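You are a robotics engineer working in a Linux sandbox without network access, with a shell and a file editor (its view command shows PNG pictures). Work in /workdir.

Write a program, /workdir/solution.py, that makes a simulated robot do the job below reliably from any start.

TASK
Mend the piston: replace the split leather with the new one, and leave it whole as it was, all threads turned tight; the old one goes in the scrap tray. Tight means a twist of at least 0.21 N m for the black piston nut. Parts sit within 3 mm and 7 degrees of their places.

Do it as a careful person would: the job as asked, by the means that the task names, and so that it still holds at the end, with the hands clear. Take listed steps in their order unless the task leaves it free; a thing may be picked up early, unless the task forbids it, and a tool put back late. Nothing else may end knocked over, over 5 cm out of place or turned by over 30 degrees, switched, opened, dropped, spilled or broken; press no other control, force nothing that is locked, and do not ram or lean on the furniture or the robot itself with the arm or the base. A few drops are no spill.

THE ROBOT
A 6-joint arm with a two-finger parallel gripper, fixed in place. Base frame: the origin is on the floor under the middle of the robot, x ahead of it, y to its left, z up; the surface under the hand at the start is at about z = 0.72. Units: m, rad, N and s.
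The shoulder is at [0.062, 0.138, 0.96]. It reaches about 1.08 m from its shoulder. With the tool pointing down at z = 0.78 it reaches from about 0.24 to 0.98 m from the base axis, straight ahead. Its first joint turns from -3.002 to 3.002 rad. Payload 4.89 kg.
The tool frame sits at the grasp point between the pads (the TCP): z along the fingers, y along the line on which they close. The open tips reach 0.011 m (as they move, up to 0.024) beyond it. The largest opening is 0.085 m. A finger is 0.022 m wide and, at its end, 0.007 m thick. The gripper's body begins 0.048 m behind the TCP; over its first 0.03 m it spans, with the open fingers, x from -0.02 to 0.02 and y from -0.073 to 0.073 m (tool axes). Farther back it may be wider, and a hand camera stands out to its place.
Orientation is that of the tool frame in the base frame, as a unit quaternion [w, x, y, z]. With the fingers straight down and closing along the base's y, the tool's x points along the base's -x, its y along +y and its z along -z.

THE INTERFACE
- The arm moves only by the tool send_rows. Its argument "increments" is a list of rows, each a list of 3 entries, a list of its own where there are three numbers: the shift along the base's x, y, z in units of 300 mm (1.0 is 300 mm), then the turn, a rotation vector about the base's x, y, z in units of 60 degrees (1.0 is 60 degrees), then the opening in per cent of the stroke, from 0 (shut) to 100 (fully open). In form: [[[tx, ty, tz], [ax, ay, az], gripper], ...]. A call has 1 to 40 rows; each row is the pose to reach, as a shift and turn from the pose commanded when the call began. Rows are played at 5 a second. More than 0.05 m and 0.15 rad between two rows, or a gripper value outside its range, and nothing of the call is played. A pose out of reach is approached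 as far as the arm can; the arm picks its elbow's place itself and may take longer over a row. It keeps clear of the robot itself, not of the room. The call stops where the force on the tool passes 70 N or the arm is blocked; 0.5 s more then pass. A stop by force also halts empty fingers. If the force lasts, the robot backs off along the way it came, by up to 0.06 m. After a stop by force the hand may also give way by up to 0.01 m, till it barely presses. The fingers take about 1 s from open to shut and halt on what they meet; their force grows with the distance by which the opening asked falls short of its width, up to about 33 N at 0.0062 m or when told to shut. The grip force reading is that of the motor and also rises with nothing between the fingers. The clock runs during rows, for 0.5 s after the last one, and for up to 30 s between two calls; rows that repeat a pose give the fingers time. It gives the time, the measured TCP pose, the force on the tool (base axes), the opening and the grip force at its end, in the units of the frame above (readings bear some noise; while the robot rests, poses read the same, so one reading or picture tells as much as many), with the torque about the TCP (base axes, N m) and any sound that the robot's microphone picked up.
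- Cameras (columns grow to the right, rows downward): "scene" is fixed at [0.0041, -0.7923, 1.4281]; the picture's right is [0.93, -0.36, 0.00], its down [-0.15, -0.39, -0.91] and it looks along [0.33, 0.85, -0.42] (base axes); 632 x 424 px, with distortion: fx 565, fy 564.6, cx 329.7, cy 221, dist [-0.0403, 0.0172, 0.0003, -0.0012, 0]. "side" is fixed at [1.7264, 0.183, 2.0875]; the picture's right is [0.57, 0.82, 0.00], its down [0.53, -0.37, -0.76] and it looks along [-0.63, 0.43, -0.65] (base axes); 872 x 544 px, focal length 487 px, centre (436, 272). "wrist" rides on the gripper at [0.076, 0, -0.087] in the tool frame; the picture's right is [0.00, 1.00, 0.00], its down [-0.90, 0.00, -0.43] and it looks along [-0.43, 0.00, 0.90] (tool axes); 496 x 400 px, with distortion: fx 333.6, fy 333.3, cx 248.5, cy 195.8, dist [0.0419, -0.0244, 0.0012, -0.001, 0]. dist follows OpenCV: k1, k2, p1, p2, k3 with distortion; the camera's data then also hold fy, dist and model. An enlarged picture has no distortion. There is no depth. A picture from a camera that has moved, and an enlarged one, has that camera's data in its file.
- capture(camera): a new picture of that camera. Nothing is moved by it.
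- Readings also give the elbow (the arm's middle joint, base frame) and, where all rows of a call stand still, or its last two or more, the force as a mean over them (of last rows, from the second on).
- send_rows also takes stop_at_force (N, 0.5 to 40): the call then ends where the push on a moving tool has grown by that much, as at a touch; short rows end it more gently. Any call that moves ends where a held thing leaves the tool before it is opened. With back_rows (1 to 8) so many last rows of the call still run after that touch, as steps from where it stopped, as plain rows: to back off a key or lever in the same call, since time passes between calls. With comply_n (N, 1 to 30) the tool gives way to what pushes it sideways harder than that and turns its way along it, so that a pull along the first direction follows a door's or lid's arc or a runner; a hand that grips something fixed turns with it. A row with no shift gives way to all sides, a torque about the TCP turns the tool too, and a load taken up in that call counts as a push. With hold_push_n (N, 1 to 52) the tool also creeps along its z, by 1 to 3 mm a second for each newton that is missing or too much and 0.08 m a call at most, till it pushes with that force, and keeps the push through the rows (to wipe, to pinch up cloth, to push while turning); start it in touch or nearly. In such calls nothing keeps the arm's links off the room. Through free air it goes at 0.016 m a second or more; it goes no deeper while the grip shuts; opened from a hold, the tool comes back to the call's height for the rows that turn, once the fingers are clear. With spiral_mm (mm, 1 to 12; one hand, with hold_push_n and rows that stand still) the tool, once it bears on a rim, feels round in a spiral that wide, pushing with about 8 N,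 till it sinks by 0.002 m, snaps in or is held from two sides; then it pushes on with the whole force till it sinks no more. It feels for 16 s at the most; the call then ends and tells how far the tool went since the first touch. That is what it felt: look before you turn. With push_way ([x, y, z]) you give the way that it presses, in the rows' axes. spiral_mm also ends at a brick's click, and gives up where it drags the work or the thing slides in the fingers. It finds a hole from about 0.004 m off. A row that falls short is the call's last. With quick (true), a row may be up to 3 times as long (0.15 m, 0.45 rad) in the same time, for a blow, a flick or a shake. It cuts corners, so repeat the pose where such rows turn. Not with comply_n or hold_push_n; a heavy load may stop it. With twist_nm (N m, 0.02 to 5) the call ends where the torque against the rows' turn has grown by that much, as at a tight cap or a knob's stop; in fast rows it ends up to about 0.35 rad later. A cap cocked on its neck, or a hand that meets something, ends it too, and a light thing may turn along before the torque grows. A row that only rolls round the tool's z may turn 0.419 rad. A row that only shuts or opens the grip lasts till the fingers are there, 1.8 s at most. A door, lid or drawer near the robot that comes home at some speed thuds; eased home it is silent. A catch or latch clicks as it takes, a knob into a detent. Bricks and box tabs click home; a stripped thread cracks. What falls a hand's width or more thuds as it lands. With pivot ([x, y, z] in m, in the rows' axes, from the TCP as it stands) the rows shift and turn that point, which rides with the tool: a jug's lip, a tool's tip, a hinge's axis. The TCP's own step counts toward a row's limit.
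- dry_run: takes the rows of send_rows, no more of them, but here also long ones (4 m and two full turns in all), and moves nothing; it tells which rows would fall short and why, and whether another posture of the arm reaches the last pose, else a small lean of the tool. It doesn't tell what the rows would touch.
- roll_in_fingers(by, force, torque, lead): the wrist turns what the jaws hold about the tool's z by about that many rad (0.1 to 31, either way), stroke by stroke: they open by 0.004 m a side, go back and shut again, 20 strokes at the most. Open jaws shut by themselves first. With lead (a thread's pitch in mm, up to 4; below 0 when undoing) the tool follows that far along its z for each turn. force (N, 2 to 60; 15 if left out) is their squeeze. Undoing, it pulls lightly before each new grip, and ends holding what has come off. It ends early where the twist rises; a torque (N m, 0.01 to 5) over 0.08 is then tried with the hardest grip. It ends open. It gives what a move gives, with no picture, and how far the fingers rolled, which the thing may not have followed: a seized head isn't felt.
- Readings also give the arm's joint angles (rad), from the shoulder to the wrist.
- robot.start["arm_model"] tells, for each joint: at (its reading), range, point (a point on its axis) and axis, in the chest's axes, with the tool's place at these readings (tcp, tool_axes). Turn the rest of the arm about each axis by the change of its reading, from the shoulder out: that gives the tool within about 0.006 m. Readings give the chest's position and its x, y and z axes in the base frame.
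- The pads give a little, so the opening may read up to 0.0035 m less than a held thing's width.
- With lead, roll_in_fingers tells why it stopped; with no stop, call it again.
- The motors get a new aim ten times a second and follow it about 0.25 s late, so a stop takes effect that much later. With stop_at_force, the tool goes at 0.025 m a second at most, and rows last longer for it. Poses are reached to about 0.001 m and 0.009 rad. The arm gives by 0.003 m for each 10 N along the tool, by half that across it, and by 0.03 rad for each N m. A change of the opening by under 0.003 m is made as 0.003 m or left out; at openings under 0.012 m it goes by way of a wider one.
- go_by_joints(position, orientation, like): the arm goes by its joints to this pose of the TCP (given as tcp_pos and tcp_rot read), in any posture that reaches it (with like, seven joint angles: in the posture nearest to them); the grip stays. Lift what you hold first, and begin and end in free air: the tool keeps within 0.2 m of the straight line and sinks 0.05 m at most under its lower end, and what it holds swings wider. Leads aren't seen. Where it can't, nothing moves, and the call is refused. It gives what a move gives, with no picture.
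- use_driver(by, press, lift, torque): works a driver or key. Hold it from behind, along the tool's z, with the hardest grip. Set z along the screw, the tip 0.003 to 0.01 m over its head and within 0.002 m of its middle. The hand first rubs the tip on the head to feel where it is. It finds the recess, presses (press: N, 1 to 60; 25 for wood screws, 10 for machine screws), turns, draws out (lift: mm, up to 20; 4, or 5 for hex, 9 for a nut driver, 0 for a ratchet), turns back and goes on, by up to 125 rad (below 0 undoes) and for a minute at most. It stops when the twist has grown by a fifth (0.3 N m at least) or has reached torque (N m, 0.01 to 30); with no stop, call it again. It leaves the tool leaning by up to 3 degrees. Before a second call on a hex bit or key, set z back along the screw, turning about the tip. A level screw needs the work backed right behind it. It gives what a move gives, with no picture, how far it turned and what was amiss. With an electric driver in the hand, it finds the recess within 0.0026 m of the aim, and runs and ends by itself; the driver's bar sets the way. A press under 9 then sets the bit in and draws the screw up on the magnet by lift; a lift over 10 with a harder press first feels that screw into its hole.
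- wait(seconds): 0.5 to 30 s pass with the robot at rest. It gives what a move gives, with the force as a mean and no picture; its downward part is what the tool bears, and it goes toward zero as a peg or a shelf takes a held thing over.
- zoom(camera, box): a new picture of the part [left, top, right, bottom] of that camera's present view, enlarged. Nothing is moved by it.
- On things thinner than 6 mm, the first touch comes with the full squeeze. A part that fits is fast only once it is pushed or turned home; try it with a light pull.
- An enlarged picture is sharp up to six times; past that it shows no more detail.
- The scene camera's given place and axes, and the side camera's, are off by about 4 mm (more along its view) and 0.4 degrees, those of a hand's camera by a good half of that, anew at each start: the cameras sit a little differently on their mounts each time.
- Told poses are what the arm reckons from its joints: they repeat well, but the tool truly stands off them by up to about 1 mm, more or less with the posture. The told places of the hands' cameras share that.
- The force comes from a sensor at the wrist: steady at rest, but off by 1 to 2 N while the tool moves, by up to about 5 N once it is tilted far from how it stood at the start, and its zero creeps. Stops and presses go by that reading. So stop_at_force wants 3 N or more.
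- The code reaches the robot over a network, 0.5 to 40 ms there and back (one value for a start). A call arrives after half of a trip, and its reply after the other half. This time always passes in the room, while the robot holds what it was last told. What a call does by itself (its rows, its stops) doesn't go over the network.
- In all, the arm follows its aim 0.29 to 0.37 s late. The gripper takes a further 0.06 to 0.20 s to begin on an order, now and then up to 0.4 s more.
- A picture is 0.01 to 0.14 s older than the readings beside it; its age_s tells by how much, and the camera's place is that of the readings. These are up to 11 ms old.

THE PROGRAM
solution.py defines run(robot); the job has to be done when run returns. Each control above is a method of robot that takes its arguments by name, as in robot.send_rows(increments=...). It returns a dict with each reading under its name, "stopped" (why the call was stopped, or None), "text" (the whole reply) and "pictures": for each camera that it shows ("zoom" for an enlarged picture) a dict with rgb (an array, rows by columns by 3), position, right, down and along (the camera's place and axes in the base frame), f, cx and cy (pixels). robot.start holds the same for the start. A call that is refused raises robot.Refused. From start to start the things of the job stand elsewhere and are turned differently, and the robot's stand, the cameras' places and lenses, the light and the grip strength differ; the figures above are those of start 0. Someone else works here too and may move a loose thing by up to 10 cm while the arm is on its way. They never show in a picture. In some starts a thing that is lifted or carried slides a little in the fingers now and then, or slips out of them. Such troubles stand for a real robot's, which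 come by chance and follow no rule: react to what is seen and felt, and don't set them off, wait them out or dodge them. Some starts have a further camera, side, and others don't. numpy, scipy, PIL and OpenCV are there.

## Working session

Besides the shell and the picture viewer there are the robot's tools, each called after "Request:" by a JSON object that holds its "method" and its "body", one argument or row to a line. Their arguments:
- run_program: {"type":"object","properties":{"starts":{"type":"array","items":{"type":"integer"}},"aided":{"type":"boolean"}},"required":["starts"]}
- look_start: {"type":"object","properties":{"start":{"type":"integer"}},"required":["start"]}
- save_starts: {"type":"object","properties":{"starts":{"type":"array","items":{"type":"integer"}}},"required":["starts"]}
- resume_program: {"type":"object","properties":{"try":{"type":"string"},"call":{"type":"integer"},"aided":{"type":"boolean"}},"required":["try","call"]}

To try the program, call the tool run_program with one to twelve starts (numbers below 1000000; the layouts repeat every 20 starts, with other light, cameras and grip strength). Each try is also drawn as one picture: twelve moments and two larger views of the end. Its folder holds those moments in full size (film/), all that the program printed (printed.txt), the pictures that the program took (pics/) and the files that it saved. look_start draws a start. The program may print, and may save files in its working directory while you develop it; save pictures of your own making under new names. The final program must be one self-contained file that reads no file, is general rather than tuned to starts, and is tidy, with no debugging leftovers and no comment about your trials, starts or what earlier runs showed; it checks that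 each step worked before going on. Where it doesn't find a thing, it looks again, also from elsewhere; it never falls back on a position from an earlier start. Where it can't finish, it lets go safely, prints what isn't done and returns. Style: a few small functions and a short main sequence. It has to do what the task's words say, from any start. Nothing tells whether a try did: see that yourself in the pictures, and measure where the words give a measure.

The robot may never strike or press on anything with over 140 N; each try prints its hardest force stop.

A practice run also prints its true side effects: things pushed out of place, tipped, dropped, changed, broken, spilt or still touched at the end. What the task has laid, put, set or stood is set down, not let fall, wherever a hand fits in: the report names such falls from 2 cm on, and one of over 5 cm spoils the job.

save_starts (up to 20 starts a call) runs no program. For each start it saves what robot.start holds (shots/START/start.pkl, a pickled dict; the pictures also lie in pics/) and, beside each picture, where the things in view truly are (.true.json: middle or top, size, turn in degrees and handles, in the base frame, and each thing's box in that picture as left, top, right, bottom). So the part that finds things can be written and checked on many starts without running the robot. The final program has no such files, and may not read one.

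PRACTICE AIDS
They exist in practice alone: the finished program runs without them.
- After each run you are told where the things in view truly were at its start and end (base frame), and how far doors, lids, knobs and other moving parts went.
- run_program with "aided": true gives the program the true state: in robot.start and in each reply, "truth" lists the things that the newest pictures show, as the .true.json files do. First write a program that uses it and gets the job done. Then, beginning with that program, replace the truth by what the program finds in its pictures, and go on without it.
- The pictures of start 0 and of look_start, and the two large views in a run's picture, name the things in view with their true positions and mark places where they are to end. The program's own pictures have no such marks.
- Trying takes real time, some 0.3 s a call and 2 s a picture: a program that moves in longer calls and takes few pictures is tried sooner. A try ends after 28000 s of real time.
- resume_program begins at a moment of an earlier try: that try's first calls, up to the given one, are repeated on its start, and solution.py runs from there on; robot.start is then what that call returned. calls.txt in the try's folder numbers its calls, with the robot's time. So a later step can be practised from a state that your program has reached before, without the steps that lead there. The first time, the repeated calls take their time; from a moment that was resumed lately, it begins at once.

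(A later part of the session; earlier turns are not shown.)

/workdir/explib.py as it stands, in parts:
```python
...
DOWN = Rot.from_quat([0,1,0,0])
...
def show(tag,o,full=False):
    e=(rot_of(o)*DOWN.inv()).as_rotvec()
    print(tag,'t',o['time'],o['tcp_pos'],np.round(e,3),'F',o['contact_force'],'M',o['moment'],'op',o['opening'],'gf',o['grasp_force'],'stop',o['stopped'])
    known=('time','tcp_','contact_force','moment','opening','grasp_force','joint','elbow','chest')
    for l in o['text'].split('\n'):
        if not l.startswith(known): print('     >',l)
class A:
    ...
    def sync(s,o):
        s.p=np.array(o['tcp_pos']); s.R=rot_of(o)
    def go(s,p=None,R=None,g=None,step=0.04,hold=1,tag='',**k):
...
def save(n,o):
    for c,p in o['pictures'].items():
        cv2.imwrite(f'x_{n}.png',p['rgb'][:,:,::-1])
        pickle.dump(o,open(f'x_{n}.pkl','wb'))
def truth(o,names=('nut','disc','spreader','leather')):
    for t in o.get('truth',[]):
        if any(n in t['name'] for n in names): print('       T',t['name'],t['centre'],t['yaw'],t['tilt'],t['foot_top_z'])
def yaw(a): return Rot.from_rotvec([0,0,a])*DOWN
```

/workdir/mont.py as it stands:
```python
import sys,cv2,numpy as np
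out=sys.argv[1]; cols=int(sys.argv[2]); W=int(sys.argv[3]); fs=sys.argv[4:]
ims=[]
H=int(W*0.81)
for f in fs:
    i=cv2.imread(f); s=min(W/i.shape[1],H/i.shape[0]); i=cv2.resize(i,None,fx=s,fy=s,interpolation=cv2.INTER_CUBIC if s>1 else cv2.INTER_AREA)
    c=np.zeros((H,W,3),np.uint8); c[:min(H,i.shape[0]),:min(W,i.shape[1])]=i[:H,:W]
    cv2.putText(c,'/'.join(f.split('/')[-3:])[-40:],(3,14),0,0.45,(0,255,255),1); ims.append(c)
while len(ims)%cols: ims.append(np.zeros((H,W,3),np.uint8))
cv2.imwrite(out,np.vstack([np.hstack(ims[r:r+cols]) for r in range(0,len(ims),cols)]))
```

```bash
cd /workdir; cat $(ls -d runs/* | tail -1)/printed.txt
```

```text
 go[0.66 0.4  0.8 ] t 2.9 [0.6598, 0.3997, 0.7999] [0.    0.002 0.   ] F [-0.5, 0.0, 0.1] M [0.01, -0.07, 0.0] op 0.0852 gf 0.1 stop None
 go[0.66  0.4   0.752] t 4.6 [0.6601, 0.3996, 0.7517] [0. 0. 0.] F [-0.2, 0.3, 0.5] M [-0.02, -0.01, -0.01] op 0.0852 gf 0.1 stop None
     > mean force: [0.1, 0.31, 0.04]
touch go[0.66 0.4  0.72] t 7.8 [0.66, 0.3994, 0.7305] [0. 0. 0.] F [-0.2, -0.1, 0.9] M [0.04, -0.04, -0.01] op 0.0852 gf 0.2 stop stopped in row 14: the force on the tool changed by as much as was asked; the commanded pose now lies on the row's line, as far along as the tool got
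     > stopped in row 14: the force on the tool changed by as much as was asked; the commanded pose now lies on the row's line, as far along as the tool got
wait t 8.8 [0.66, 0.3994, 0.7306] [0. 0. 0.] F [-0.1, -0.2, 0.3] M [0.03, 0.0, -0.01] op 0.0852 gf 0.1 stop None
     > mean force: [-0.09, -0.11, 0.52]
 go[0.66   0.3994 0.7405] t 9.9 [0.66, 0.3996, 0.7405] [0. 0. 0.] F [-0.1, 0.3, -0.7] M [-0.02, 0.0, -0.03] op 0.0852 gf 0.1 stop None
 go[0.66  0.4   0.752] t 11.4 [0.6603, 0.4004, 0.7517] [0. 0. 0.] F [-0.1, 0.1, -0.5] M [0.01, 0.0, -0.02] op 0.0684 gf 0.0 stop None
     > mean force: [-0.16, 0.16, -0.32]
touch go[0.66 0.4  0.72] t 14.0 [0.6603, 0.4004, 0.7365] [0. 0. 0.] F [0.0, 0.0, 0.7] M [0.05, -0.02, -0.01] op 0.0684 gf 0.6 stop stopped in row 11: the force on the tool changed by as much as was asked; the commanded pose now lies on the row's line, as far along as the tool got
     > stopped in row 11: the force on the tool changed by as much as was asked; the commanded pose now lies on the row's line, as far along as the tool got
wait t 15.1 [0.6602, 0.4004, 0.7365] [0. 0. 0.] F [-0.4, 0.1, 0.5] M [0.01, -0.04, -0.01] op 0.0684 gf 0.0 stop None
     > mean force: [-0.2, 0.24, 0.39]
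 go[0.6603 0.4004 0.7465] t 16.1 [0.6601, 0.4003, 0.7465] [0. 0. 0.] F [-0.2, -0.3, -0.5] M [0.04, -0.02, -0.03] op 0.0684 gf 0.1 stop None
 go[0.66  0.4   0.752] t 17.6 [0.6601, 0.4001, 0.7516] [0. 0. 0.] F [0.0, 0.1, -0.4] M [0.01, 0.02, -0.02] op 0.0564 gf 0.0 stop None
     > mean force: [-0.14, 0.12, -0.41]
touch go[0.66 0.4  0.72] t 19.8 [0.6599, 0.4003, 0.7392] [0. 0. 0.] F [-0.2, 0.3, 0.4] M [-0.02, -0.06, -0.01] op 0.0564 gf 0.0 stop stopped in row 9: the force on the tool changed by as much as was asked; the commanded pose now lies on the row's line, as far along as the tool got
     > stopped in row 9: the force on the tool changed by as much as was asked; the commanded pose now lies on the row's line, as far along as the tool got
wait t 20.9 [0.6599, 0.4003, 0.7392] [0. 0. 0.] F [-0.4, -0.1, 0.1] M [0.02, -0.05, -0.01] op 0.0564 gf 0.0 stop None
     > mean force: [-0.28, 0.11, 0.22]
 go[0.6599 0.4003 0.7492] t 21.9 [0.66, 0.4002, 0.749] [0. 0. 0.] F [-0.1, 0.3, -0.7] M [-0.02, 0.0, 0.0] op 0.0564 gf 0.0 stop None
 go[0.66  0.4   0.752] t 23.4 [0.66, 0.4002, 0.752] [0. 0. 0.] F [-0.1, 0.0, -0.4] M [0.02, 0.0, -0.03] op 0.0424 gf 0.2 stop None
     > mean force: [-0.26, -0.02, -0.37]
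touch go[0.66 0.4  0.72] t 25.5 [0.66, 0.4001, 0.7418] [0. 0. 0.] F [0.0, 0.0, 0.4] M [0.02, -0.01, -0.02] op 0.0424 gf 0.1 stop stopped in row 8: the force on the tool changed by as much as was asked; the commanded pose now lies on the row's line, as far along as the tool got
     > stopped in row 8: the force on the tool changed by as much as was asked; the commanded pose now lies on the row's line, as far along as the tool got
wait t 26.5 [0.66, 0.4001, 0.7418] [0. 0. 0.] F [0.0, 0.3, -0.1] M [-0.03, 0.02, -0.01] op 0.0424 gf 0.1 stop None
     > mean force: [-0.11, 0.13, 0.07]
 go[0.66   0.4001 0.7518] t 27.5 [0.6597, 0.4, 0.7517] [0. 0. 0.] F [-0.4, -0.5, -0.3] M [0.09, -0.05, -0.02] op 0.0424 gf 0.0 stop None
 go[0.66  0.4   0.752] t 29.4 [0.6597, 0.4, 0.7517] [0. 0. 0.] F [-0.5, -0.1, -0.3] M [0.04, -0.06, -0.03] op 0.0304 gf 0.2 stop None
     > mean force: [-0.35, -0.15, -0.24]
touch go[0.66 0.4  0.72] t 31.3 [0.6601, 0.4, 0.7432] [0. 0. 0.] F [-0.4, 0.2, 0.7] M [0.01, -0.09, -0.02] op 0.0304 gf 0.1 stop stopped in row 7: the force on the tool changed by as much as was asked; the commanded pose now lies on the row's line, as far along as the tool got
     > stopped in row 7: the force on the tool changed by as much as was asked; the commanded pose now lies on the row's line, as far along as the tool got
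wait t 32.3 [0.66, 0.4, 0.7432] [0. 0. 0.] F [-0.8, 0.0, 0.1] M [0.03, -0.09, -0.02] op 0.0304 gf 0.2 stop None
     > mean force: [-0.52, 0.2, 0.24]
 go[0.6601 0.4    0.7532] t 33.4 [0.6597, 0.4003, 0.7525] [0. 0. 0.] F [-0.2, 0.3, -0.3] M [-0.03, -0.03, -0.02] op 0.0304 gf 0.1 stop None
 go[0.66  0.4   0.752] t 34.8 [0.6597, 0.4001, 0.7517] [0. 0. 0.] F [0.2, 0.4, -0.6] M [-0.03, 0.02, -0.02] op 0.0089 gf 0.1 stop None
     > mean force: [-0.19, 0.32, -0.49]
touch go[0.66 0.4  0.72] t 36.7 [0.6598, 0.4001, 0.7441] [0. 0. 0.] F [-0.2, -0.1, 0.3] M [0.04, -0.05, -0.01] op 0.0089 gf 0.1 stop stopped in row 7: the force on the tool changed by as much as was asked; the commanded pose now lies on the row's line, as far along as the tool got
     > stopped in row 7: the force on the tool changed by as much as was asked; the commanded pose now lies on the row's line, as far along as the tool got
wait t 37.7 [0.6598, 0.4001, 0.7441] [0. 0. 0.] F [-0.6, 0.2, 0.1] M [0.0, -0.08, 0.0] op 0.0089 gf 0.1 stop None
     > mean force: [-0.22, 0.08, 0.39]
 go[0.6598 0.4001 0.7541] t 38.8 [0.6597, 0.4, 0.754] [0. 0. 0.] F [0.2, 0.6, -0.4] M [-0.07, 0.04, -0.02] op 0.0089 gf 0.2 stop None
 go[0.66 0.4  0.85] t 40.2 [0.6594, 0.3994, 0.8501] [ 0.002 -0.004  0.   ] F [-0.6, 0.2, -0.3] M [0.0, -0.08, -0.04] op 0.0848 gf 0.0 stop None
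 go[0.78 0.37 0.85] t 41.9 [0.7801, 0.3697, 0.8499] [ 0.002 -0.002  0.   ] F [0.0, 0.2, 0.2] M [-0.02, 0.01, -0.02] op 0.0848 gf 0.1 stop None
wait t 42.9 [0.78, 0.3698, 0.8498] [ 0.002 -0.002  0.   ] F [-0.5, 0.6, -0.1] M [-0.08, -0.05, -0.02] op 0.0848 gf 0.0 stop None
     > mean force: [-0.36, 0.41, 0.05]
wait t 44.4 [0.78, 0.3697, 0.8498] [ 0.002 -0.002  0.   ] F [-0.3, 0.5, 0.0] M [-0.05, -0.03, -0.02] op 0.0848 gf 0.1 stop None
     > mean force: [-0.33, 0.4, 0.04]
 go[0.7803 0.37   0.85  ] t 45.5 [0.78, 0.3698, 0.8498] [ 0.002 -0.002  0.   ] F [-0.4, 0.4, 0.1] M [-0.04, -0.05, -0.02] op 0.0848 gf 0.0 stop None
 go[0.7806 0.37   0.85  ] t 46.5 [0.78, 0.3698, 0.8498] [ 0.002 -0.002  0.   ] F [-0.3, 0.3, 0.0] M [-0.04, -0.03, -0.02] op 0.0848 gf 0.0 stop None
 go[0.7809 0.37   0.85  ] t 47.6 [0.7808, 0.3695, 0.8497] [ 0.002 -0.002  0.   ] F [-0.4, 0.8, -0.5] M [-0.09, -0.04, -0.03] op 0.0848 gf 0.0 stop None
 go[0.7806 0.3703 0.85  ] t 48.6 [0.7808, 0.3695, 0.8497] [ 0.002 -0.002  0.   ] F [-0.3, 0.5, -0.4] M [-0.06, -0.02, -0.03] op 0.0848 gf 0.0 stop None
 go[0.7803 0.3706 0.85  ] t 49.7 [0.7797, 0.3698, 0.8499] [ 0.002 -0.002  0.   ] F [-0.4, 0.4, -0.3] M [-0.05, -0.05, -0.03] op 0.0848 gf 0.0 stop None
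 go[0.78   0.3709 0.85  ] t 50.8 [0.7802, 0.3709, 0.8497] [ 0.002 -0.002  0.   ] F [-0.3, 0.2, -0.4] M [-0.01, -0.05, -0.01] op 0.0848 gf 0.0 stop None
 go[0.78 0.37 0.82] t 52.0 [0.7795, 0.3691, 0.8197] [ 0.002 -0.002  0.   ] F [-0.2, 0.5, -0.1] M [-0.04, -0.03, -0.01] op 0.0848 gf 0.1 stop None
     > mean force: [-0.22, 0.36, -0.28]
[2.618, -3.316]
 go[0.78 0.37 0.82] t 55.7 [0.7798, 0.3695, 0.8198] [ 0.004 -0.002  1.571] F [-0.3, 0.4, -0.1] M [-0.05, -0.04, -0.01] op 0.0848 gf 0.0 stop None
     > mean force: [-0.28, 0.45, 0.08]
[4.189, -1.745]
 go[0.78 0.37 0.82] t 59.2 [0.7797, 0.3695, 0.8197] [-0.    -0.     3.098] F [-0.3, 0.3, -0.4] M [-0.02, -0.04, -0.02] op 0.0848 gf 0.0 stop None
     > mean force: [-0.17, 0.48, -0.45]
[5.76, -0.175]
 go[0.78 0.37 0.82] t 63.7 [0.7796, 0.3694, 0.8197] [-0.002  0.     0.797] F [0.1, 0.3, 0.1] M [-0.03, 0.01, -0.03] op 0.0848 gf 0.0 stop None
 go[0.78 0.37 0.82] t 68.6 [0.7794, 0.3693, 0.8197] [-0.002 -0.002 -1.568] F [-0.3, 0.0, -0.2] M [0.02, -0.04, -0.01] op 0.0848 gf 0.0 stop None
     > mean force: [-0.26, 0.3, -0.11]
[1.047, -4.887]
 go[0.78 0.37 0.82] t 72.2 [0.7794, 0.3694, 0.8197] [ 0.002 -0.004  0.002] F [-0.3, 0.4, -0.1] M [-0.02, -0.06, 0.0] op 0.0848 gf 0.0 stop None
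     > mean force: [-0.35, 0.4, -0.16]
[2.618, -3.316]
 go[0.78  0.37  0.795] t 73.8 [0.7796, 0.3694, 0.7945] [ 0.002 -0.004  0.002] F [-0.2, 0.8, 0.3] M [-0.07, -0.01, -0.02] op 0.0468 gf 0.1 stop None
 go[0.78  0.37  0.795] t 76.0 [0.7797, 0.3695, 0.7946] [ 0.002 -0.004  0.002] F [0.2, 0.0, 0.5] M [-0.18, 0.05, -0.02] op 0.0307 gf 20.1 stop None
     > mean force: [-0.28, 0.69, 0.18]
       T new leather [0.612, 0.242, 0.726] 106.0 0 [0.72, 0.732]
       T brass spreader [0.78, 0.37, 0.748] -90.0 0 [0.738, 0.758]
       T red valve disc [0.78, 0.37, 0.763] -90.0 0 [0.758, 0.768]
       T black piston nut [0.78, 0.37, 0.775] -90.0 0 [0.768, 0.783]
       T split leather [0.78, 0.37, 0.741] -90.0 0 [0.735, 0.747]
roll t 100.4 [0.7802, 0.3693, 0.7955] [ 0.002  0.    -0.002] F [-0.4, 0.0, -0.1] M [0.02, -0.07, -0.03] op 0.046 gf 0.0 stop None
     > mean force: [-0.1, 0.23, -0.11]
     > fingers rolled: -3.142
     > strokes: 3
{'stopped': None, 'time': 100.4, 'tcp_pos': [0.7802, 0.3693, 0.7955], 'tcp_rot': [0.0, 0.001, 1.0, 0.001], 'contact_force': [-0.4, 0.0, -0.1], 'mean force': [-0.1, 0.23, -0.11], 'moment': [0.02, -0.07, -0.03], 'opening': 0.046, 'grasp_force': 0.0, 'joint angles': [0.307, 0.948, 0.0, 1.073, 2.019, 1.569, 0.309], 'elbow': [0.3869, 0.111, 1.2081], 'chest position': [-0.0001, -0.0, 0.9599], 'chest axes': [[1.0, 0.0, 0.0], [0.0, 1.0, 0.0], [0.0, 0.0, 1.0]], 'fingers rolled': -3.142, 'strokes': 3}
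       T black piston nut [0.78, 0.37, 0.776] 90.0 0 [0.769, 0.784]
roll t 125.3 [0.78, 0.3693, 0.7965] [ 0.006 -0.004  0.   ] F [-0.3, 0.8, 0.0] M [-0.09, -0.03, -0.02] op 0.046 gf 0.1 stop None
     > mean force: [-0.25, 0.64, -0.1]
     > fingers rolled: -3.142
     > strokes: 3
{'stopped': None, 'time': 125.3, 'tcp_pos': [0.78, 0.3693, 0.7965], 'tcp_rot': [0.002, 0.0, 1.0, 0.003], 'contact_force': [-0.3, 0.8, 0.0], 'mean force': [-0.25, 0.64, -0.1], 'moment': [-0.09, -0.03, -0.02], 'opening': 0.046, 'grasp_force': 0.1, 'joint angles': [0.305, 0.944, 0.0, 1.08, 2.028, 1.566, 0.307], 'elbow': [0.386, 0.1101, 1.2092], 'chest position': [-0.0001, -0.0, 0.9599], 'chest axes': [[1.0, 0.0, 0.0], [0.0, 1.0, 0.0], [0.0, 0.0, 1.0]], 'fingers rolled': -3.142, 'strokes': 3}
       T black piston nut [0.78, 0.37, 0.777] -90.0 0 [0.769, 0.784]
roll t 150.3 [0.7809, 0.3691, 0.7971] [ 0.018 -0.008  0.006] F [-0.5, 0.5, -0.1] M [-0.05, -0.06, 0.0] op 0.046 gf 0.0 stop None
     > mean force: [-0.54, 0.42, -0.04]
     > fingers rolled: -3.142
     > strokes: 3
{'stopped': None, 'time': 150.3, 'tcp_pos': [0.7809, 0.3691, 0.7971], 'tcp_rot': [0.004, -0.003, 1.0, 0.009], 'contact_force': [-0.5, 0.5, -0.1], 'mean force': [-0.54, 0.42, -0.04], 'moment': [-0.05, -0.06, 0.0], 'opening': 0.046, 'grasp_force': 0.0, 'joint angles': [0.304, 0.939, 0.0, 1.087, 2.04, 1.557, 0.298], 'elbow': [0.3851, 0.109, 1.2108], 'chest position': [-0.0001, -0.0, 0.9599], 'chest axes': [[1.0, 0.0, 0.0], [0.0, 1.0, 0.0], [0.0, 0.0, 1.0]], 'fingers rolled': -3.142, 'strokes': 3}
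       T black piston nut [0.78, 0.37, 0.778] 90.0 0 [0.77, 0.785]
roll t 175.2 [0.7798, 0.369, 0.7984] [ 0.024 -0.012  0.01 ] F [-0.4, 0.3, 0.2] M [-0.02, -0.06, -0.02] op 0.046 gf 0.0 stop None
     > mean force: [-0.33, 0.4, -0.04]
     > fingers rolled: -3.142
     > strokes: 3
{'stopped': None, 'time': 175.2, 'tcp_pos': [0.7798, 0.369, 0.7984], 'tcp_rot': [0.006, -0.005, 1.0, 0.012], 'contact_force': [-0.4, 0.3, 0.2], 'mean force': [-0.33, 0.4, -0.04], 'moment': [-0.02, -0.06, -0.02], 'opening': 0.046, 'grasp_force': 0.0, 'joint angles': [0.302, 0.934, 0.0, 1.098, 2.051, 1.552, 0.29], 'elbow': [0.3839, 0.1082, 1.2131], 'chest position': [-0.0001, -0.0, 0.9599], 'chest axes': [[1.0, 0.0, 0.0], [0.0, 1.0, 0.0], [0.0, 0.0, 1.0]], 'fingers rolled': -3.142, 'strokes': 3}
       T black piston nut [0.78, 0.37, 0.778] -90.0 0 [0.771, 0.786]
```

```bash
cd /workdir; cat explib.py > solution.py; cat >> solution.py <<'EOF'
def run(robot):
    a=A(robot)
    P=np.array([0.78,0.37,0.0])
    for i in range(8):
        a.go([0.78,0.37,a.p[2]],DOWN)
        o=robot.roll_in_fingers(by=-6.28,force=30,lead=-1.5)
        show('roll',o); a.sync(o); a.g=o['opening']/0.00085
        c=robot.capture(camera='wrist'); save(f'roll{i}',c); truth(c,['nut'])
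        if o['grasp_force']>3: break
    a.go(a.p+[0,0,0.03],g=0,step=0.005)
    c=robot.capture(camera='wrist'); save('up',c); truth(c)
    save('sz2',robot.zoom(camera='scene',box=[400,195,485,260]))
EOF
```

```text
(no output)
```

Request:
{"method": "resume_program", "body": {
  "try": "003_start0",
  "call": 57,
  "aided": true
}}

```text
start 0: the program ran to its end; ended at 351 s after 18 calls; force stops 0; side effects: pp nut is still touched; picture: runs/004_start0/film.png
truly, at the start (base frame, m): new leather middle [0.612, 0.242, 0.726], turned 106.0 degrees; brass spreader middle [0.78, 0.37, 0.748], turned -90.0 degrees; red valve disc middle [0.78, 0.37, 0.763], turned -90.0 degrees; black piston nut middle [0.78, 0.37, 0.775], turned -90.0 degrees; split leather middle [0.78, 0.37, 0.741], turned -90.0 degrees; scrap top [0.609, 0.011, 0.724], turned -94.0 degrees; scrap tray middle [0.609, 0.011, 0.731], turned -94.0 degrees
truly, at the end (base frame, m): new leather middle [0.612, 0.242, 0.726], turned 106.0 degrees; brass spreader middle [0.78, 0.37, 0.748], turned -90.0 degrees; red valve disc middle [0.78, 0.37, 0.763], turned -90.0 degrees; black piston nut middle [0.78, 0.37, 0.82], turned 77.0 degrees; split leather middle [0.78, 0.37, 0.741], turned -90.0 degrees; scrap top [0.609, 0.011, 0.724], turned -94.0 degrees; blue dripper middle [0.774, 0.592, 0.743], turned -90.0 degrees; blue dripper middle [0.818, 0.592, 0.743], turned -90.0 degrees; red dripper middle [0.862, 0.592, 0.743], turned -90.0 degrees; white stopper middle [0.906, 0.592, 0.739], turned -90.0 degrees; red dripper middle [0.774, 0.638, 0.743], turned -90.0 degrees; green dripper middle [0.818, 0.638, 0.743], turned -90.0 degrees; pump piston leaflet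 middle [1.079, 0.385, 0.853], turned -97.0 degrees; white stopper middle [0.862, 0.638, 0.739], turned -90.0 degrees; red dripper middle [0.906, 0.638, 0.743], turned -90.0 degrees; scrap tray middle [0.609, 0.011, 0.731], turned -94.0 degrees
.4] M [-0.02, -0.12, -0.01] op 0.046 gf 0.1 stop None
     > mean force: [-0.62, 0.24, -0.28]
     > fingers rolled: -6.283
     > strokes: 4
       T black piston nut [0.78, 0.37, 0.78] -91.0 0 [0.772, 0.787]
 go[0.78   0.37   0.8003] t 216.8 [0.78, 0.3703, 0.8004] [-0.004 -0.002 -0.002] F [-0.6, -0.1, -0.3] M [0.04, -0.06, -0.03] op 0.046 gf 0.1 stop None
roll t 256.6 [0.78, 0.3696, 0.8018] [-0.004 -0.006 -0.01 ] F [-0.1, 0.0, -0.4] M [0.02, 0.01, -0.01] op 0.046 gf 0.1 stop None
     > mean force: [-0.46, 0.05, -0.53]
     > fingers rolled: -6.283
     > strokes: 4
       T black piston nut [0.78, 0.37, 0.781] -92.0 0 [0.774, 0.789]
 go[0.78   0.37   0.8018] t 257.7 [0.7801, 0.3695, 0.8018] [ 0.     0.004 -0.002] F [-0.5, 0.1, -0.6] M [0.01, -0.06, 0.01] op 0.046 gf 0.1 stop None
roll t 297.1 [0.7799, 0.3696, 0.803] [-0.006  0.004 -0.008] F [-0.6, -0.1, 0.1] M [0.04, -0.08, -0.03] op 0.046 gf 0.1 stop None
     > mean force: [-0.38, 0.04, -0.16]
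     > fingers rolled: -6.283
     > strokes: 4
       T black piston nut [0.78, 0.37, 0.783] -92.0 0 [0.775, 0.79]
 go[0.78  0.37  0.803] t 298.1 [0.7799, 0.3695, 0.8031] [0.002 0.    0.002] F [-0.6, 0.4, -0.2] M [-0.02, -0.07, -0.02] op 0.046 gf 0.0 stop None
roll t 338.0 [0.7801, 0.3694, 0.8055] [-0.002 -0.002 -0.006] F [-0.7, 0.1, -0.7] M [0.01, -0.08, -0.01] op 0.0456 gf 0.1 stop None
     > mean force: [-0.58, 0.04, -0.49]
     > fingers rolled: -6.283
     > strokes: 4
       T black piston nut [0.78, 0.37, 0.784] -93.0 0 [0.777, 0.792]
 go[0.78   0.37   0.8055] t 339.1 [0.7803, 0.3704, 0.8052] [-0.002 -0.002  0.006] F [-0.4, -0.1, -0.1] M [0.03, -0.05, -0.01] op 0.046 gf 0.0 stop None
roll t 348.2 [0.7802, 0.3696, 0.8114] [ 0.006 -0.006  2.967] F [-0.6, -0.3, -0.8] M [0.07, -0.06, -0.03] op 0.0307 gf 32.7 stop it has come off its thread and is still held
     > fingers rolled: -2.967
     > strokes: 2
     > stopped: it has come off its thread and is still held
       T black piston nut [0.78, 0.37, 0.79] 77.0 0 [0.783, 0.798]
 go[0.7802 0.3696 0.8414] t 350.5 [0.7801, 0.3695, 0.8412] [ 0.006 -0.006  2.967] F [-0.6, -0.2, -0.8] M [0.06, -0.08, -0.01] op 0.0307 gf 32.6 stop None
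       T new leather [0.612, 0.242, 0.726] 106.0 0 [0.72, 0.732]
       T brass spreader [0.78, 0.37, 0.748] -90.0 0 [0.738, 0.758]
       T red valve disc [0.78, 0.37, 0.763] -90.0 0 [0.758, 0.768]
       T black piston nut [0.78, 0.37, 0.82] 77.0 0 [0.813, 0.828]
       T split leather [0.78, 0.37, 0.741] -90.0 0 [0.735, 0.747]
```

```bash
cd /workdir; D=$(ls -d runs/* | tail -1); cat $D/printed.txt; tail -20 $D/calls.txt;  python3 mont.py /tmp/m.png 3 500 runs/003_start0/x_y{0,1.57,3.1}.png runs/003_start0/x_grip.png $D/x_up.png $D/x_sz2.png
```

```text
 go[0.78   0.37   0.7983] t 176.2 [0.7801, 0.37, 0.7985] [-0.002 -0.002  0.004] F [-0.6, 0.3, -0.1] M [-0.02, -0.08, -0.02] op 0.046 gf 0.1 stop None
roll t 215.8 [0.7796, 0.3696, 0.8003] [-0.012  0.002 -0.01 ] F [-0.9, 0.2, -0.4] M [-0.02, -0.12, -0.01] op 0.046 gf 0.1 stop None
     > mean force: [-0.62, 0.24, -0.28]
     > fingers rolled: -6.283
     > strokes: 4
       T black piston nut [0.78, 0.37, 0.78] -91.0 0 [0.772, 0.787]
 go[0.78   0.37   0.8003] t 216.8 [0.78, 0.3703, 0.8004] [-0.004 -0.002 -0.002] F [-0.6, -0.1, -0.3] M [0.04, -0.06, -0.03] op 0.046 gf 0.1 stop None
roll t 256.6 [0.78, 0.3696, 0.8018] [-0.004 -0.006 -0.01 ] F [-0.1, 0.0, -0.4] M [0.02, 0.01, -0.01] op 0.046 gf 0.1 stop None
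     > mean force: [-0.46, 0.05, -0.53]
     > fingers rolled: -6.283
     > strokes: 4
       T black piston nut [0.78, 0.37, 0.781] -92.0 0 [0.774, 0.789]
 go[0.78   0.37   0.8018] t 257.7 [0.7801, 0.3695, 0.8018] [ 0.     0.004 -0.002] F [-0.5, 0.1, -0.6] M [0.01, -0.06, 0.01] op 0.046 gf 0.1 stop None
roll t 297.1 [0.7799, 0.3696, 0.803] [-0.006  0.004 -0.008] F [-0.6, -0.1, 0.1] M [0.04, -0.08, -0.03] op 0.046 gf 0.1 stop None
     > mean force: [-0.38, 0.04, -0.16]
     > fingers rolled: -6.283
     > strokes: 4
       T black piston nut [0.78, 0.37, 0.783] -92.0 0 [0.775, 0.79]
 go[0.78  0.37  0.803] t 298.1 [0.7799, 0.3695, 0.8031] [0.002 0.    0.002] F [-0.6, 0.4, -0.2] M [-0.02, -0.07, -0.02] op 0.046 gf 0.0 stop None
roll t 338.0 [0.7801, 0.3694, 0.8055] [-0.002 -0.002 -0.006] F [-0.7, 0.1, -0.7] M [0.01, -0.08, -0.01] op 0.0456 gf 0.1 stop None
     > mean force: [-0.58, 0.04, -0.49]
     > fingers rolled: -6.283
     > strokes: 4
       T black piston nut [0.78, 0.37, 0.784] -93.0 0 [0.777, 0.792]
 go[0.78   0.37   0.8055] t 339.1 [0.7803, 0.3704, 0.8052] [-0.002 -0.002  0.006] F [-0.4, -0.1, -0.1] M [0.03, -0.05, -0.01] op 0.046 gf 0.0 stop None
roll t 348.2 [0.7802, 0.3696, 0.8114] [ 0.006 -0.006  2.967] F [-0.6, -0.3, -0.8] M [0.07, -0.06, -0.03] op 0.0307 gf 32.7 stop it has come off its thread and is still held
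     > fingers rolled: -2.967
     > strokes: 2
     > stopped: it has come off its thread and is still held
       T black piston nut [0.78, 0.37, 0.79] 77.0 0 [0.783, 0.798]
 go[0.7802 0.3696 0.8414] t 350.5 [0.7801, 0.3695, 0.8412] [ 0.006 -0.006  2.967] F [-0.6, -0.2, -0.8] M [0.06, -0.08, -0.01] op 0.0307 gf 32.6 stop None
       T new leather [0.612, 0.242, 0.726] 106.0 0 [0.72, 0.732]
       T brass spreader [0.78, 0.37, 0.748] -90.0 0 [0.738, 0.758]
       T red valve disc [0.78, 0.37, 0.763] -90.0 0 [0.758, 0.768]
       T black piston nut [0.78, 0.37, 0.82] 77.0 0 [0.813, 0.828]
       T split leather [0.78, 0.37, 0.741] -90.0 0 [0.735, 0.747]
56 175.2 s roll_in_fingers
57 175.2 s capture
58 176.2 s send_rows
59 215.8 s roll_in_fingers
60 215.8 s capture
61 216.8 s send_rows
62 256.6 s roll_in_fingers
63 256.7 s capture
64 257.7 s send_rows
65 297.1 s roll_in_fingers
66 297.1 s capture
67 298.1 s send_rows
68 338.0 s roll_in_fingers
69 338.0 s capture
70 339.1 s send_rows
71 348.2 s roll_in_fingers
72 348.2 s capture
73 350.5 s send_rows
74 350.5 s capture
75 350.6 s zoom
```

View /tmp/m.png

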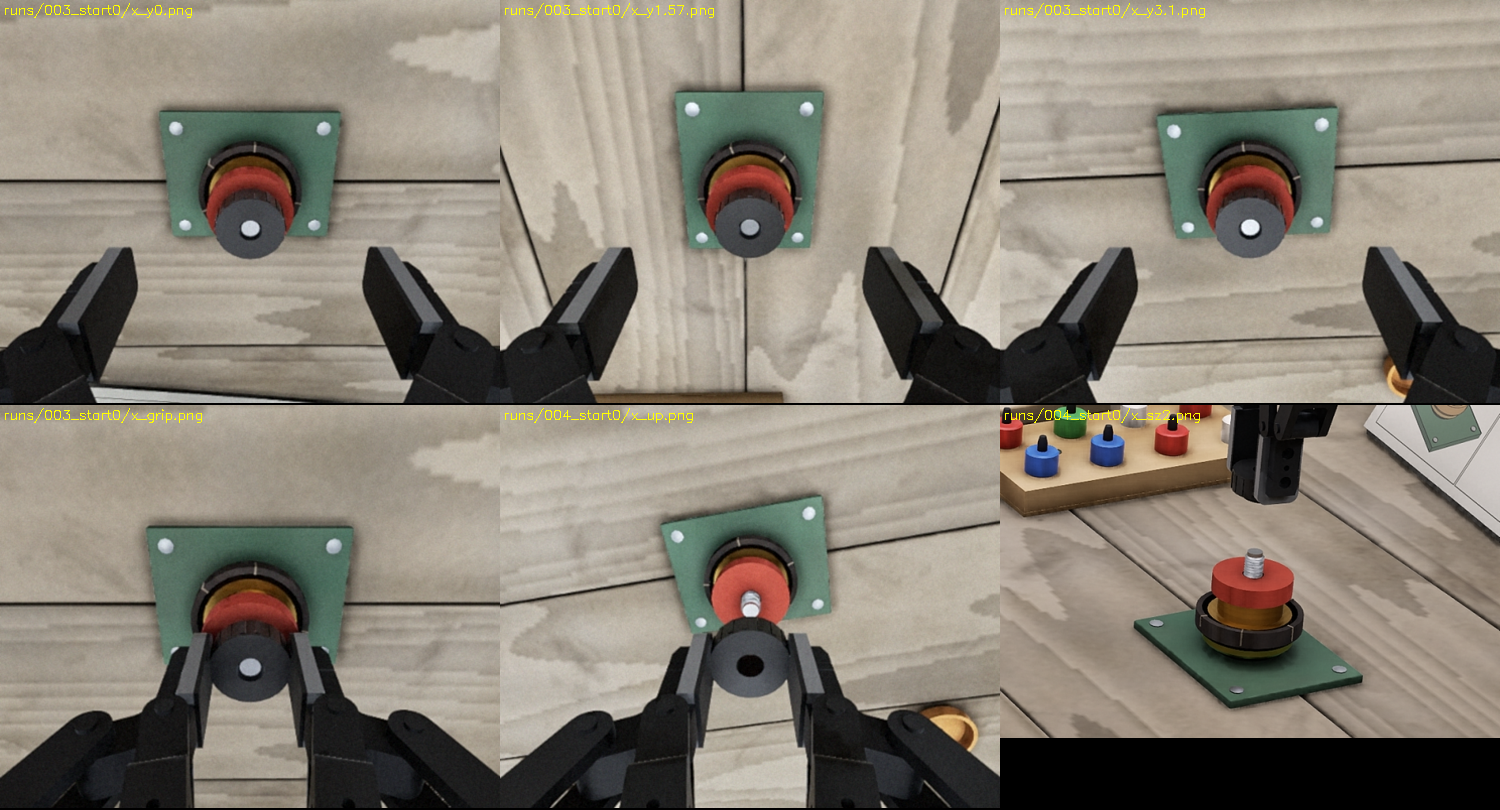

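```bash
cd /workdir; cat explib.py > solution.py; cat >> solution.py <<'EOF'
def reach(w): return float(np.interp(w,[0.009,0.0304,0.0424,0.0564,0.0684,0.0852],[0.0241,0.0232,0.0218,0.0192,0.0165,0.0106]))
def run(robot):
    a=A(robot); a.g=0
    P=np.array([0.78,0.37,0.0])
    def pic(n):
        c=robot.capture(camera='wrist'); save(n,c); truth(c,[n.split('_')[0]])
    def exact(p):
        a.go(p,DOWN)
        for i in range(3):
            e=np.array(p)-a.o['tcp_pos']
            if np.hypot(*e[:2])<0.00025: break
            a.go(a.p+e*[1,1,0],tag='  fix')
    def put(n,xy,z,w):
        a.go([*xy,a.p[2]],DOWN); a.go([*xy,z+0.006])
        a.go([*xy,z-0.006],step=0.002,stop_at_force=3,tag='put')
        a.go(g=(w+0.012)/0.00085,hold=2)
        a.go([*xy,0.80],g=a.g); a.go(g=100,hold=2); pic(n+'_table')
        a.go([*xy,0.84])
    a.go(R=yaw(1.5)); a.go(R=DOWN)
    pic('nut_hand')
    spots={'nut':(0.65,0.37),'disc':(0.65,0.45),'spreader':(0.65,0.53)}
    put('nut',spots['nut'],0.7445,0.031)
    for n,w,tip,foot in (('disc',0.042,0.7595,0.758),('spreader',0.034,0.7485,0.738),('leather',0.056,0.7365,0.735)):
        a.go(P+[0,0,0.84],g=100); pic(n+'_stack')
        a.go(P+[0,0,0.82],g=(w+0.014)/0.00085)
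        z=tip+reach(w)
        a.go(P+[0,0,z],step=0.004,stop_at_force=6)
        a.go(g=0,hold=3)
        pic(n+'_grip')
        a.go(P+[0,0,z+0.79-foot],step=0.004,stop_at_force=25)
        pic(n+'_hand')
        if n=='leather':
            put(n,(0.609,0.011),z-foot+0.724,w)
        else: put(n,spots[n],z-foot+0.72,w)
    a.go(P+[0,0,0.84],g=100); pic('rod_stack')
    save('sz2',robot.zoom(camera='scene',box=[400,195,485,260]))
    a.go([0.60,0.35,1.05]); pic('survey')
EOF
```

```text
(no output)
```

Request:
{"method": "resume_program", "body": {
  "try": "004_start0",
  "call": 75,
  "aided": true
}}

```text
start 0: the program ran to its end; ended at 442 s after 64 calls; force stops 0; side effects: none; picture: runs/005_start0/film.png
truly, at the start (base frame, m): new leather middle [0.612, 0.242, 0.726], turned 106.0 degrees; brass spreader middle [0.78, 0.37, 0.748], turned -90.0 degrees; red valve disc middle [0.78, 0.37, 0.763], turned -90.0 degrees; black piston nut middle [0.78, 0.37, 0.775], turned -90.0 degrees; split leather middle [0.78, 0.37, 0.741], turned -90.0 degrees; scrap top [0.609, 0.011, 0.724], turned -94.0 degrees; scrap tray middle [0.609, 0.011, 0.731], turned -94.0 degrees
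truly, at the end (base frame, m): new leather middle [0.612, 0.242, 0.726], turned 106.0 degrees; brass spreader middle [0.65, 0.53, 0.73], turned -90.0 degrees; red valve disc middle [0.65, 0.45, 0.725], turned -90.0 degrees; black piston nut middle [0.65, 0.37, 0.727], turned -99.0 degrees; split leather middle [0.609, 0.011, 0.73], turned -81.0 degrees; scrap top [0.609, 0.011, 0.724], turned -94.0 degrees; blue dripper middle [0.774, 0.592, 0.743], turned -90.0 degrees; blue dripper middle [0.818, 0.592, 0.743], turned -90.0 degrees
-0.2, -0.2] M [0.06, -0.03, -0.02] op 0.0703 gf 0.0 stop None
 go[0.78   0.37   0.7558] t 420.6 [0.7798, 0.3694, 0.7562] [-0.002  0.006 -0.008] F [-0.3, -0.5, 0.3] M [0.1, -0.02, -0.03] op 0.0504 gf 28.9 stop None
     > mean force: [-0.52, -0.09, 0.28]
       T new leather [0.612, 0.242, 0.726] 106.0 0 [0.72, 0.732]
       T split leather [0.78, 0.37, 0.741] -90.0 0 [0.735, 0.747]
 go[0.78   0.37   0.8108] t 424.3 [0.7797, 0.3695, 0.811] [-0.002  0.006 -0.008] F [-0.7, -0.3, -1.1] M [0.07, -0.08, -0.02] op 0.0504 gf 28.3 stop None
       T new leather [0.612, 0.242, 0.726] 106.0 0 [0.72, 0.732]
       T split leather [0.78, 0.37, 0.796] -90.0 0 [0.79, 0.802]
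 go[0.609  0.011  0.8108] t 427.2 [0.6084, 0.0106, 0.81] [0.004 0.    0.002] F [-0.1, 0.1, -1.0] M [0.0, 0.02, -0.02] op 0.0499 gf 27.2 stop None
 go[0.609  0.011  0.7508] t 428.4 [0.6081, 0.0108, 0.7506] [0.004 0.    0.002] F [0.1, -0.2, -1.0] M [0.05, 0.02, -0.02] op 0.0499 gf 27.3 stop None
put go[0.609  0.011  0.7388] t 430.1 [0.6088, 0.0107, 0.745] [0.004 0.    0.002] F [-0.3, -0.1, 0.4] M [0.03, -0.04, 0.0] op 0.0499 gf 27.4 stop stopped in row 6: the force on the tool changed by as much as was asked; the commanded pose now lies on the row's line, as far along as the tool got
     > stopped in row 6: the force on the tool changed by as much as was asked; the commanded pose now lies on the row's line, as far along as the tool got
 go[0.6088 0.0107 0.745 ] t 431.8 [0.6088, 0.0107, 0.745] [0.004 0.    0.002] F [-0.4, 0.1, -0.9] M [0.01, -0.04, 0.0] op 0.0679 gf 0.1 stop None
     > mean force: [-0.36, -0.09, -0.52]
 go[0.609 0.011 0.8  ] t 433.0 [0.6088, 0.0106, 0.7998] [0.004 0.    0.002] F [-0.4, -0.4, -0.9] M [0.09, -0.04, -0.05] op 0.0679 gf 0.0 stop None
 go[0.609 0.011 0.8  ] t 434.7 [0.6088, 0.0106, 0.7998] [0.004 0.    0.002] F [-0.6, -0.6, -0.9] M [0.12, -0.07, -0.04] op 0.0852 gf 0.0 stop None
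     > mean force: [-0.56, -0.49, -0.96]
       T new leather [0.612, 0.242, 0.726] 106.0 0 [0.72, 0.732]
       T split leather [0.609, 0.011, 0.73] -81.0 0 [0.724, 0.736]
 go[0.609 0.011 0.84 ] t 435.8 [0.6091, 0.0103, 0.8401] [0.004 0.    0.002] F [-0.8, -0.1, -0.8] M [0.04, -0.08, -0.04] op 0.0852 gf 0.0 stop None
 go[0.78 0.37 0.84] t 439.5 [0.7803, 0.3692, 0.8399] [0.004 0.    0.002] F [-0.6, 0.3, -0.9] M [-0.03, -0.07, -0.01] op 0.0852 gf 0.1 stop None
 go[0.6  0.35 1.05] t 441.8 [0.5997, 0.3491, 1.0498] [0.004 0.    0.002] F [-0.3, 0.2, -0.6] M [0.0, -0.01, -0.02] op 0.0852 gf 0.0 stop None
```

```bash
cd /workdir; D=$(ls -d runs/* | tail -1); grep -v "mean force\|stopped in row" $D/printed.txt | cut -c1-170; tail -2 $D/calls.txt;  python3 mont.py /tmp/m.png 4 480 $D/x_*.png
```

```text
 go[0.7801 0.3697 0.8412] t 353.9 [0.7802, 0.3697, 0.8412] [0.    0.    1.504] F [-0.8, -0.3, -0.7] M [0.07, -0.09, -0.03] op 0.0304 gf 32.6 stop None
 go[0.7801 0.3697 0.8412] t 357.1 [0.7804, 0.3697, 0.8408] [-0.004  0.002  0.002] F [-0.3, -0.2, -0.8] M [0.08, -0.02, -0.01] op 0.0304 gf 32.8 stop None
       T black piston nut [0.78, 0.37, 0.82] -99.0 0 [0.812, 0.827]
 go[0.65   0.37   0.8412] t 358.8 [0.65, 0.37, 0.8411] [-0.004  0.002  0.004] F [-0.2, -0.3, -0.8] M [0.06, 0.0, -0.03] op 0.0304 gf 32.8 stop None
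 go[0.65   0.37   0.7505] t 360.2 [0.6502, 0.3698, 0.7503] [-0.004  0.002  0.004] F [-0.7, 0.2, -0.3] M [-0.01, -0.07, -0.01] op 0.0304 gf 32.7 stop None
 go[0.6503 0.3698 0.7486] t 363.2 [0.6503, 0.3698, 0.7486] [-0.004  0.002  0.004] F [-0.8, 0.0, -0.4] M [0.02, -0.08, 0.0] op 0.0437 gf 0.0 stop None
 go[0.65 0.37 0.8 ] t 364.5 [0.6496, 0.3699, 0.7998] [-0.004  0.002  0.004] F [-0.7, 0.1, -1.1] M [0.02, -0.07, -0.02] op 0.0437 gf 0.0 stop None
 go[0.65 0.37 0.8 ] t 366.3 [0.6497, 0.3698, 0.7997] [-0.004  0.002  0.004] F [-0.9, 0.1, -0.9] M [0.01, -0.11, -0.03] op 0.0852 gf 0.1 stop None
       T black piston nut [0.65, 0.37, 0.727] -99.0 0 [0.72, 0.735]
 go[0.65 0.37 0.84] t 367.4 [0.6498, 0.3703, 0.8401] [-0.002  0.     0.004] F [-0.7, -0.3, -0.8] M [0.07, -0.07, -0.02] op 0.0852 gf 0.0 stop None
 go[0.78 0.37 0.84] t 369.1 [0.7795, 0.3704, 0.8404] [-0.004  0.002  0.004] F [-1.0, -0.2, -0.5] M [0.04, -0.13, -0.01] op 0.0852 gf 0.0 stop None
       T red valve disc [0.78, 0.37, 0.763] -90.0 0 [0.758, 0.768]
 go[0.78 0.37 0.82] t 370.2 [0.7794, 0.3703, 0.8201] [-0.004  0.002  0.004] F [-0.7, -0.4, -0.3] M [0.08, -0.09, -0.02] op 0.0564 gf 0.1 stop None
 go[0.78   0.37   0.7813] t 373.0 [0.7797, 0.3704, 0.7815] [-0.004  0.002  0.004] F [-0.6, -0.2, -0.1] M [0.04, -0.06, -0.02] op 0.0564 gf 0.0 stop None
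 go[0.78   0.37   0.7813] t 375.1 [0.7797, 0.3703, 0.7817] [-0.004  0.002  0.004] F [-0.8, -0.2, -0.1] M [0.03, -0.1, -0.02] op 0.042 gf 32.6 stop None
       T red valve disc [0.78, 0.371, 0.763] -90.0 0 [0.758, 0.768]
 go[0.78   0.37   0.8133] t 377.8 [0.7797, 0.3704, 0.8138] [-0.004  0.002  0.004] F [-0.4, 0.0, -0.5] M [0.04, -0.04, -0.03] op 0.042 gf 32.8 stop None
       T red valve disc [0.78, 0.371, 0.795] -90.0 0 [0.79, 0.8]
 go[0.65   0.45   0.8133] t 379.5 [0.6496, 0.4499, 0.813] [ 0.004 -0.006  0.002] F [-0.2, -0.7, -0.8] M [0.11, -0.02, -0.03] op 0.042 gf 32.1 stop None
 go[0.65   0.45   0.7493] t 380.7 [0.65, 0.4503, 0.7492] [ 0.004 -0.006  0.002] F [-0.7, 0.1, -0.6] M [0.03, -0.09, 0.0] op 0.042 gf 32.4 stop None
 go[0.6497 0.4503 0.7437] t 384.1 [0.6497, 0.4503, 0.7437] [ 0.004 -0.006  0.002] F [-0.6, -0.2, -0.3] M [0.05, -0.05, -0.01] op 0.054 gf 0.0 stop None
 go[0.65 0.45 0.8 ] t 385.3 [0.6495, 0.4501, 0.8] [ 0.004 -0.006  0.002] F [-0.7, 0.0, -0.8] M [0.03, -0.08, -0.05] op 0.054 gf 0.0 stop None
 go[0.65 0.45 0.8 ] t 387.2 [0.6495, 0.4501, 0.7999] [ 0.004 -0.006 -0.006] F [-0.8, -0.1, -0.7] M [0.05, -0.1, -0.05] op 0.0848 gf 0.0 stop None
       T red valve disc [0.65, 0.45, 0.725] -90.0 0 [0.72, 0.73]
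 go[0.65 0.45 0.84] t 388.3 [0.6503, 0.4497, 0.8403] [ 0.004 -0.006 -0.006] F [-0.3, -0.3, -1.0] M [0.08, -0.02, -0.04] op 0.0848 gf 0.1 stop None
 go[0.78 0.37 0.84] t 389.9 [0.7795, 0.3694, 0.84] [ 0.004 -0.004 -0.006] F [-1.1, 0.0, -1.0] M [0.01, -0.12, -0.02] op 0.0848 gf 0.0 stop None
       T brass spreader [0.78, 0.371, 0.748] -90.0 0 [0.738, 0.758]
 go[0.78 0.37 0.82] t 391.0 [0.78, 0.3694, 0.8202] [ 0.004 -0.006  0.002] F [-0.5, -0.1, -0.1] M [0.05, -0.04, -0.02] op 0.048 gf 0.1 stop None
 go[0.78   0.37   0.7713] t 394.5 [0.7795, 0.3695, 0.7708] [ 0.004 -0.004  0.002] F [-0.3, 0.1, -0.4] M [0.01, -0.03, -0.01] op 0.048 gf 0.0 stop None
 go[0.78   0.37   0.7713] t 396.3 [0.7801, 0.37, 0.7708] [ 0.004 -0.004  0.002] F [-0.5, -0.6, -0.5] M [0.11, -0.01, 0.01] op 0.034 gf 32.8 stop None
       T brass spreader [0.78, 0.37, 0.748] -90.0 0 [0.738, 0.758]
 go[0.78   0.37   0.8233] t 399.8 [0.7799, 0.3695, 0.8233] [ 0.004 -0.004  0.002] F [-0.6, -0.3, -2.5] M [0.07, -0.06, -0.03] op 0.034 gf 33.0 stop None
       T brass spreader [0.78, 0.37, 0.8] -90.0 0 [0.79, 0.81]
 go[0.65   0.53   0.8233] t 402.1 [0.65, 0.5297, 0.8232] [ 0.     0.006 -0.008] F [-0.3, -0.3, -2.3] M [0.07, -0.03, -0.03] op 0.034 gf 32.7 stop None
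 go[0.65   0.53   0.7593] t 403.4 [0.6501, 0.5301, 0.7595] [-0.002  0.006 -0.008] F [-0.4, -0.5, -1.9] M [0.09, -0.05, -0.01] op 0.034 gf 33.1 stop None
 go[0.6504 0.5302 0.7534] t 406.7 [0.6504, 0.5302, 0.7533] [-0.004  0.006 -0.008] F [-0.9, 0.1, -0.5] M [0.0, -0.11, -0.02] op 0.0464 gf 0.0 stop None
 go[0.65 0.53 0.8 ] t 408.0 [0.6501, 0.5296, 0.7998] [-0.002  0.006 -0.008] F [-0.2, -0.3, -0.8] M [0.07, 0.01, -0.02] op 0.0464 gf 0.0 stop None
 go[0.65 0.53 0.8 ] t 409.8 [0.6501, 0.5296, 0.7998] [-0.002  0.006 -0.008] F [-0.3, -0.1, -1.0] M [0.04, -0.01, -0.02] op 0.0852 gf 0.1 stop None
       T brass spreader [0.65, 0.53, 0.73] -90.0 0 [0.72, 0.74]
 go[0.65 0.53 0.84] t 410.9 [0.6499, 0.5296, 0.8403] [-0.002  0.006 -0.008] F [-0.4, -0.3, -1.1] M [0.06, -0.01, -0.04] op 0.0852 gf 0.0 stop None
 go[0.78 0.37 0.84] t 413.0 [0.7798, 0.3695, 0.84] [-0.002  0.006 -0.008] F [-0.7, -0.1, -0.9] M [0.03, -0.07, -0.02] op 0.0852 gf 0.1 stop None
       T new leather [0.612, 0.242, 0.726] 106.0 0 [0.72, 0.732]
       T split leather [0.78, 0.37, 0.741] -90.0 0 [0.735, 0.747]
 go[0.78 0.37 0.82] t 414.1 [0.7796, 0.3694, 0.8199] [-0.002  0.006 -0.008] F [-0.5, -0.4, -0.3] M [0.09, -0.05, -0.01] op 0.0703 gf 0.1 stop None
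 go[0.78   0.37   0.7558] t 418.3 [0.7798, 0.3695, 0.7549] [-0.002  0.006 -0.008] F [-0.4, -0.2, -0.2] M [0.06, -0.03, -0.02] op 0.0703 gf 0.0 stop None
 go[0.78   0.37   0.7558] t 420.6 [0.7798, 0.3694, 0.7562] [-0.002  0.006 -0.008] F [-0.3, -0.5, 0.3] M [0.1, -0.02, -0.03] op 0.0504 gf 28.9 stop None
       T new leather [0.612, 0.242, 0.726] 106.0 0 [0.72, 0.732]
       T split leather [0.78, 0.37, 0.741] -90.0 0 [0.735, 0.747]
 go[0.78   0.37   0.8108] t 424.3 [0.7797, 0.3695, 0.811] [-0.002  0.006 -0.008] F [-0.7, -0.3, -1.1] M [0.07, -0.08, -0.02] op 0.0504 gf 28.3 stop None
       T new leather [0.612, 0.242, 0.726] 106.0 0 [0.72, 0.732]
       T split leather [0.78, 0.37, 0.796] -90.0 0 [0.79, 0.802]
 go[0.609  0.011  0.8108] t 427.2 [0.6084, 0.0106, 0.81] [0.004 0.    0.002] F [-0.1, 0.1, -1.0] M [0.0, 0.02, -0.02] op 0.0499 gf 27.2 stop None
 go[0.609  0.011  0.7508] t 428.4 [0.6081, 0.0108, 0.7506] [0.004 0.    0.002] F [0.1, -0.2, -1.0] M [0.05, 0.02, -0.02] op 0.0499 gf 27.3 stop None
 go[0.6088 0.0107 0.745 ] t 431.8 [0.6088, 0.0107, 0.745] [0.004 0.    0.002] F [-0.4, 0.1, -0.9] M [0.01, -0.04, 0.0] op 0.0679 gf 0.1 stop None
 go[0.609 0.011 0.8  ] t 433.0 [0.6088, 0.0106, 0.7998] [0.004 0.    0.002] F [-0.4, -0.4, -0.9] M [0.09, -0.04, -0.05] op 0.0679 gf 0.0 stop None
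 go[0.609 0.011 0.8  ] t 434.7 [0.6088, 0.0106, 0.7998] [0.004 0.    0.002] F [-0.6, -0.6, -0.9] M [0.12, -0.07, -0.04] op 0.0852 gf 0.0 stop None
       T new leather [0.612, 0.242, 0.726] 106.0 0 [0.72, 0.732]
       T split leather [0.609, 0.011, 0.73] -81.0 0 [0.724, 0.736]
 go[0.609 0.011 0.84 ] t 435.8 [0.6091, 0.0103, 0.8401] [0.004 0.    0.002] F [-0.8, -0.1, -0.8] M [0.04, -0.08, -0.04] op 0.0852 gf 0.0 stop None
 go[0.78 0.37 0.84] t 439.5 [0.7803, 0.3692, 0.8399] [0.004 0.    0.002] F [-0.6, 0.3, -0.9] M [-0.03, -0.07, -0.01] op 0.0852 gf 0.1 stop None
 go[0.6  0.35 1.05] t 441.8 [0.5997, 0.3491, 1.0498] [0.004 0.    0.002] F [-0.3, 0.2, -0.6] M [0.0, -0.01, -0.02] op 0.0852 gf 0.0 stop None
138 441.8 s send_rows
139 441.9 s capture
```

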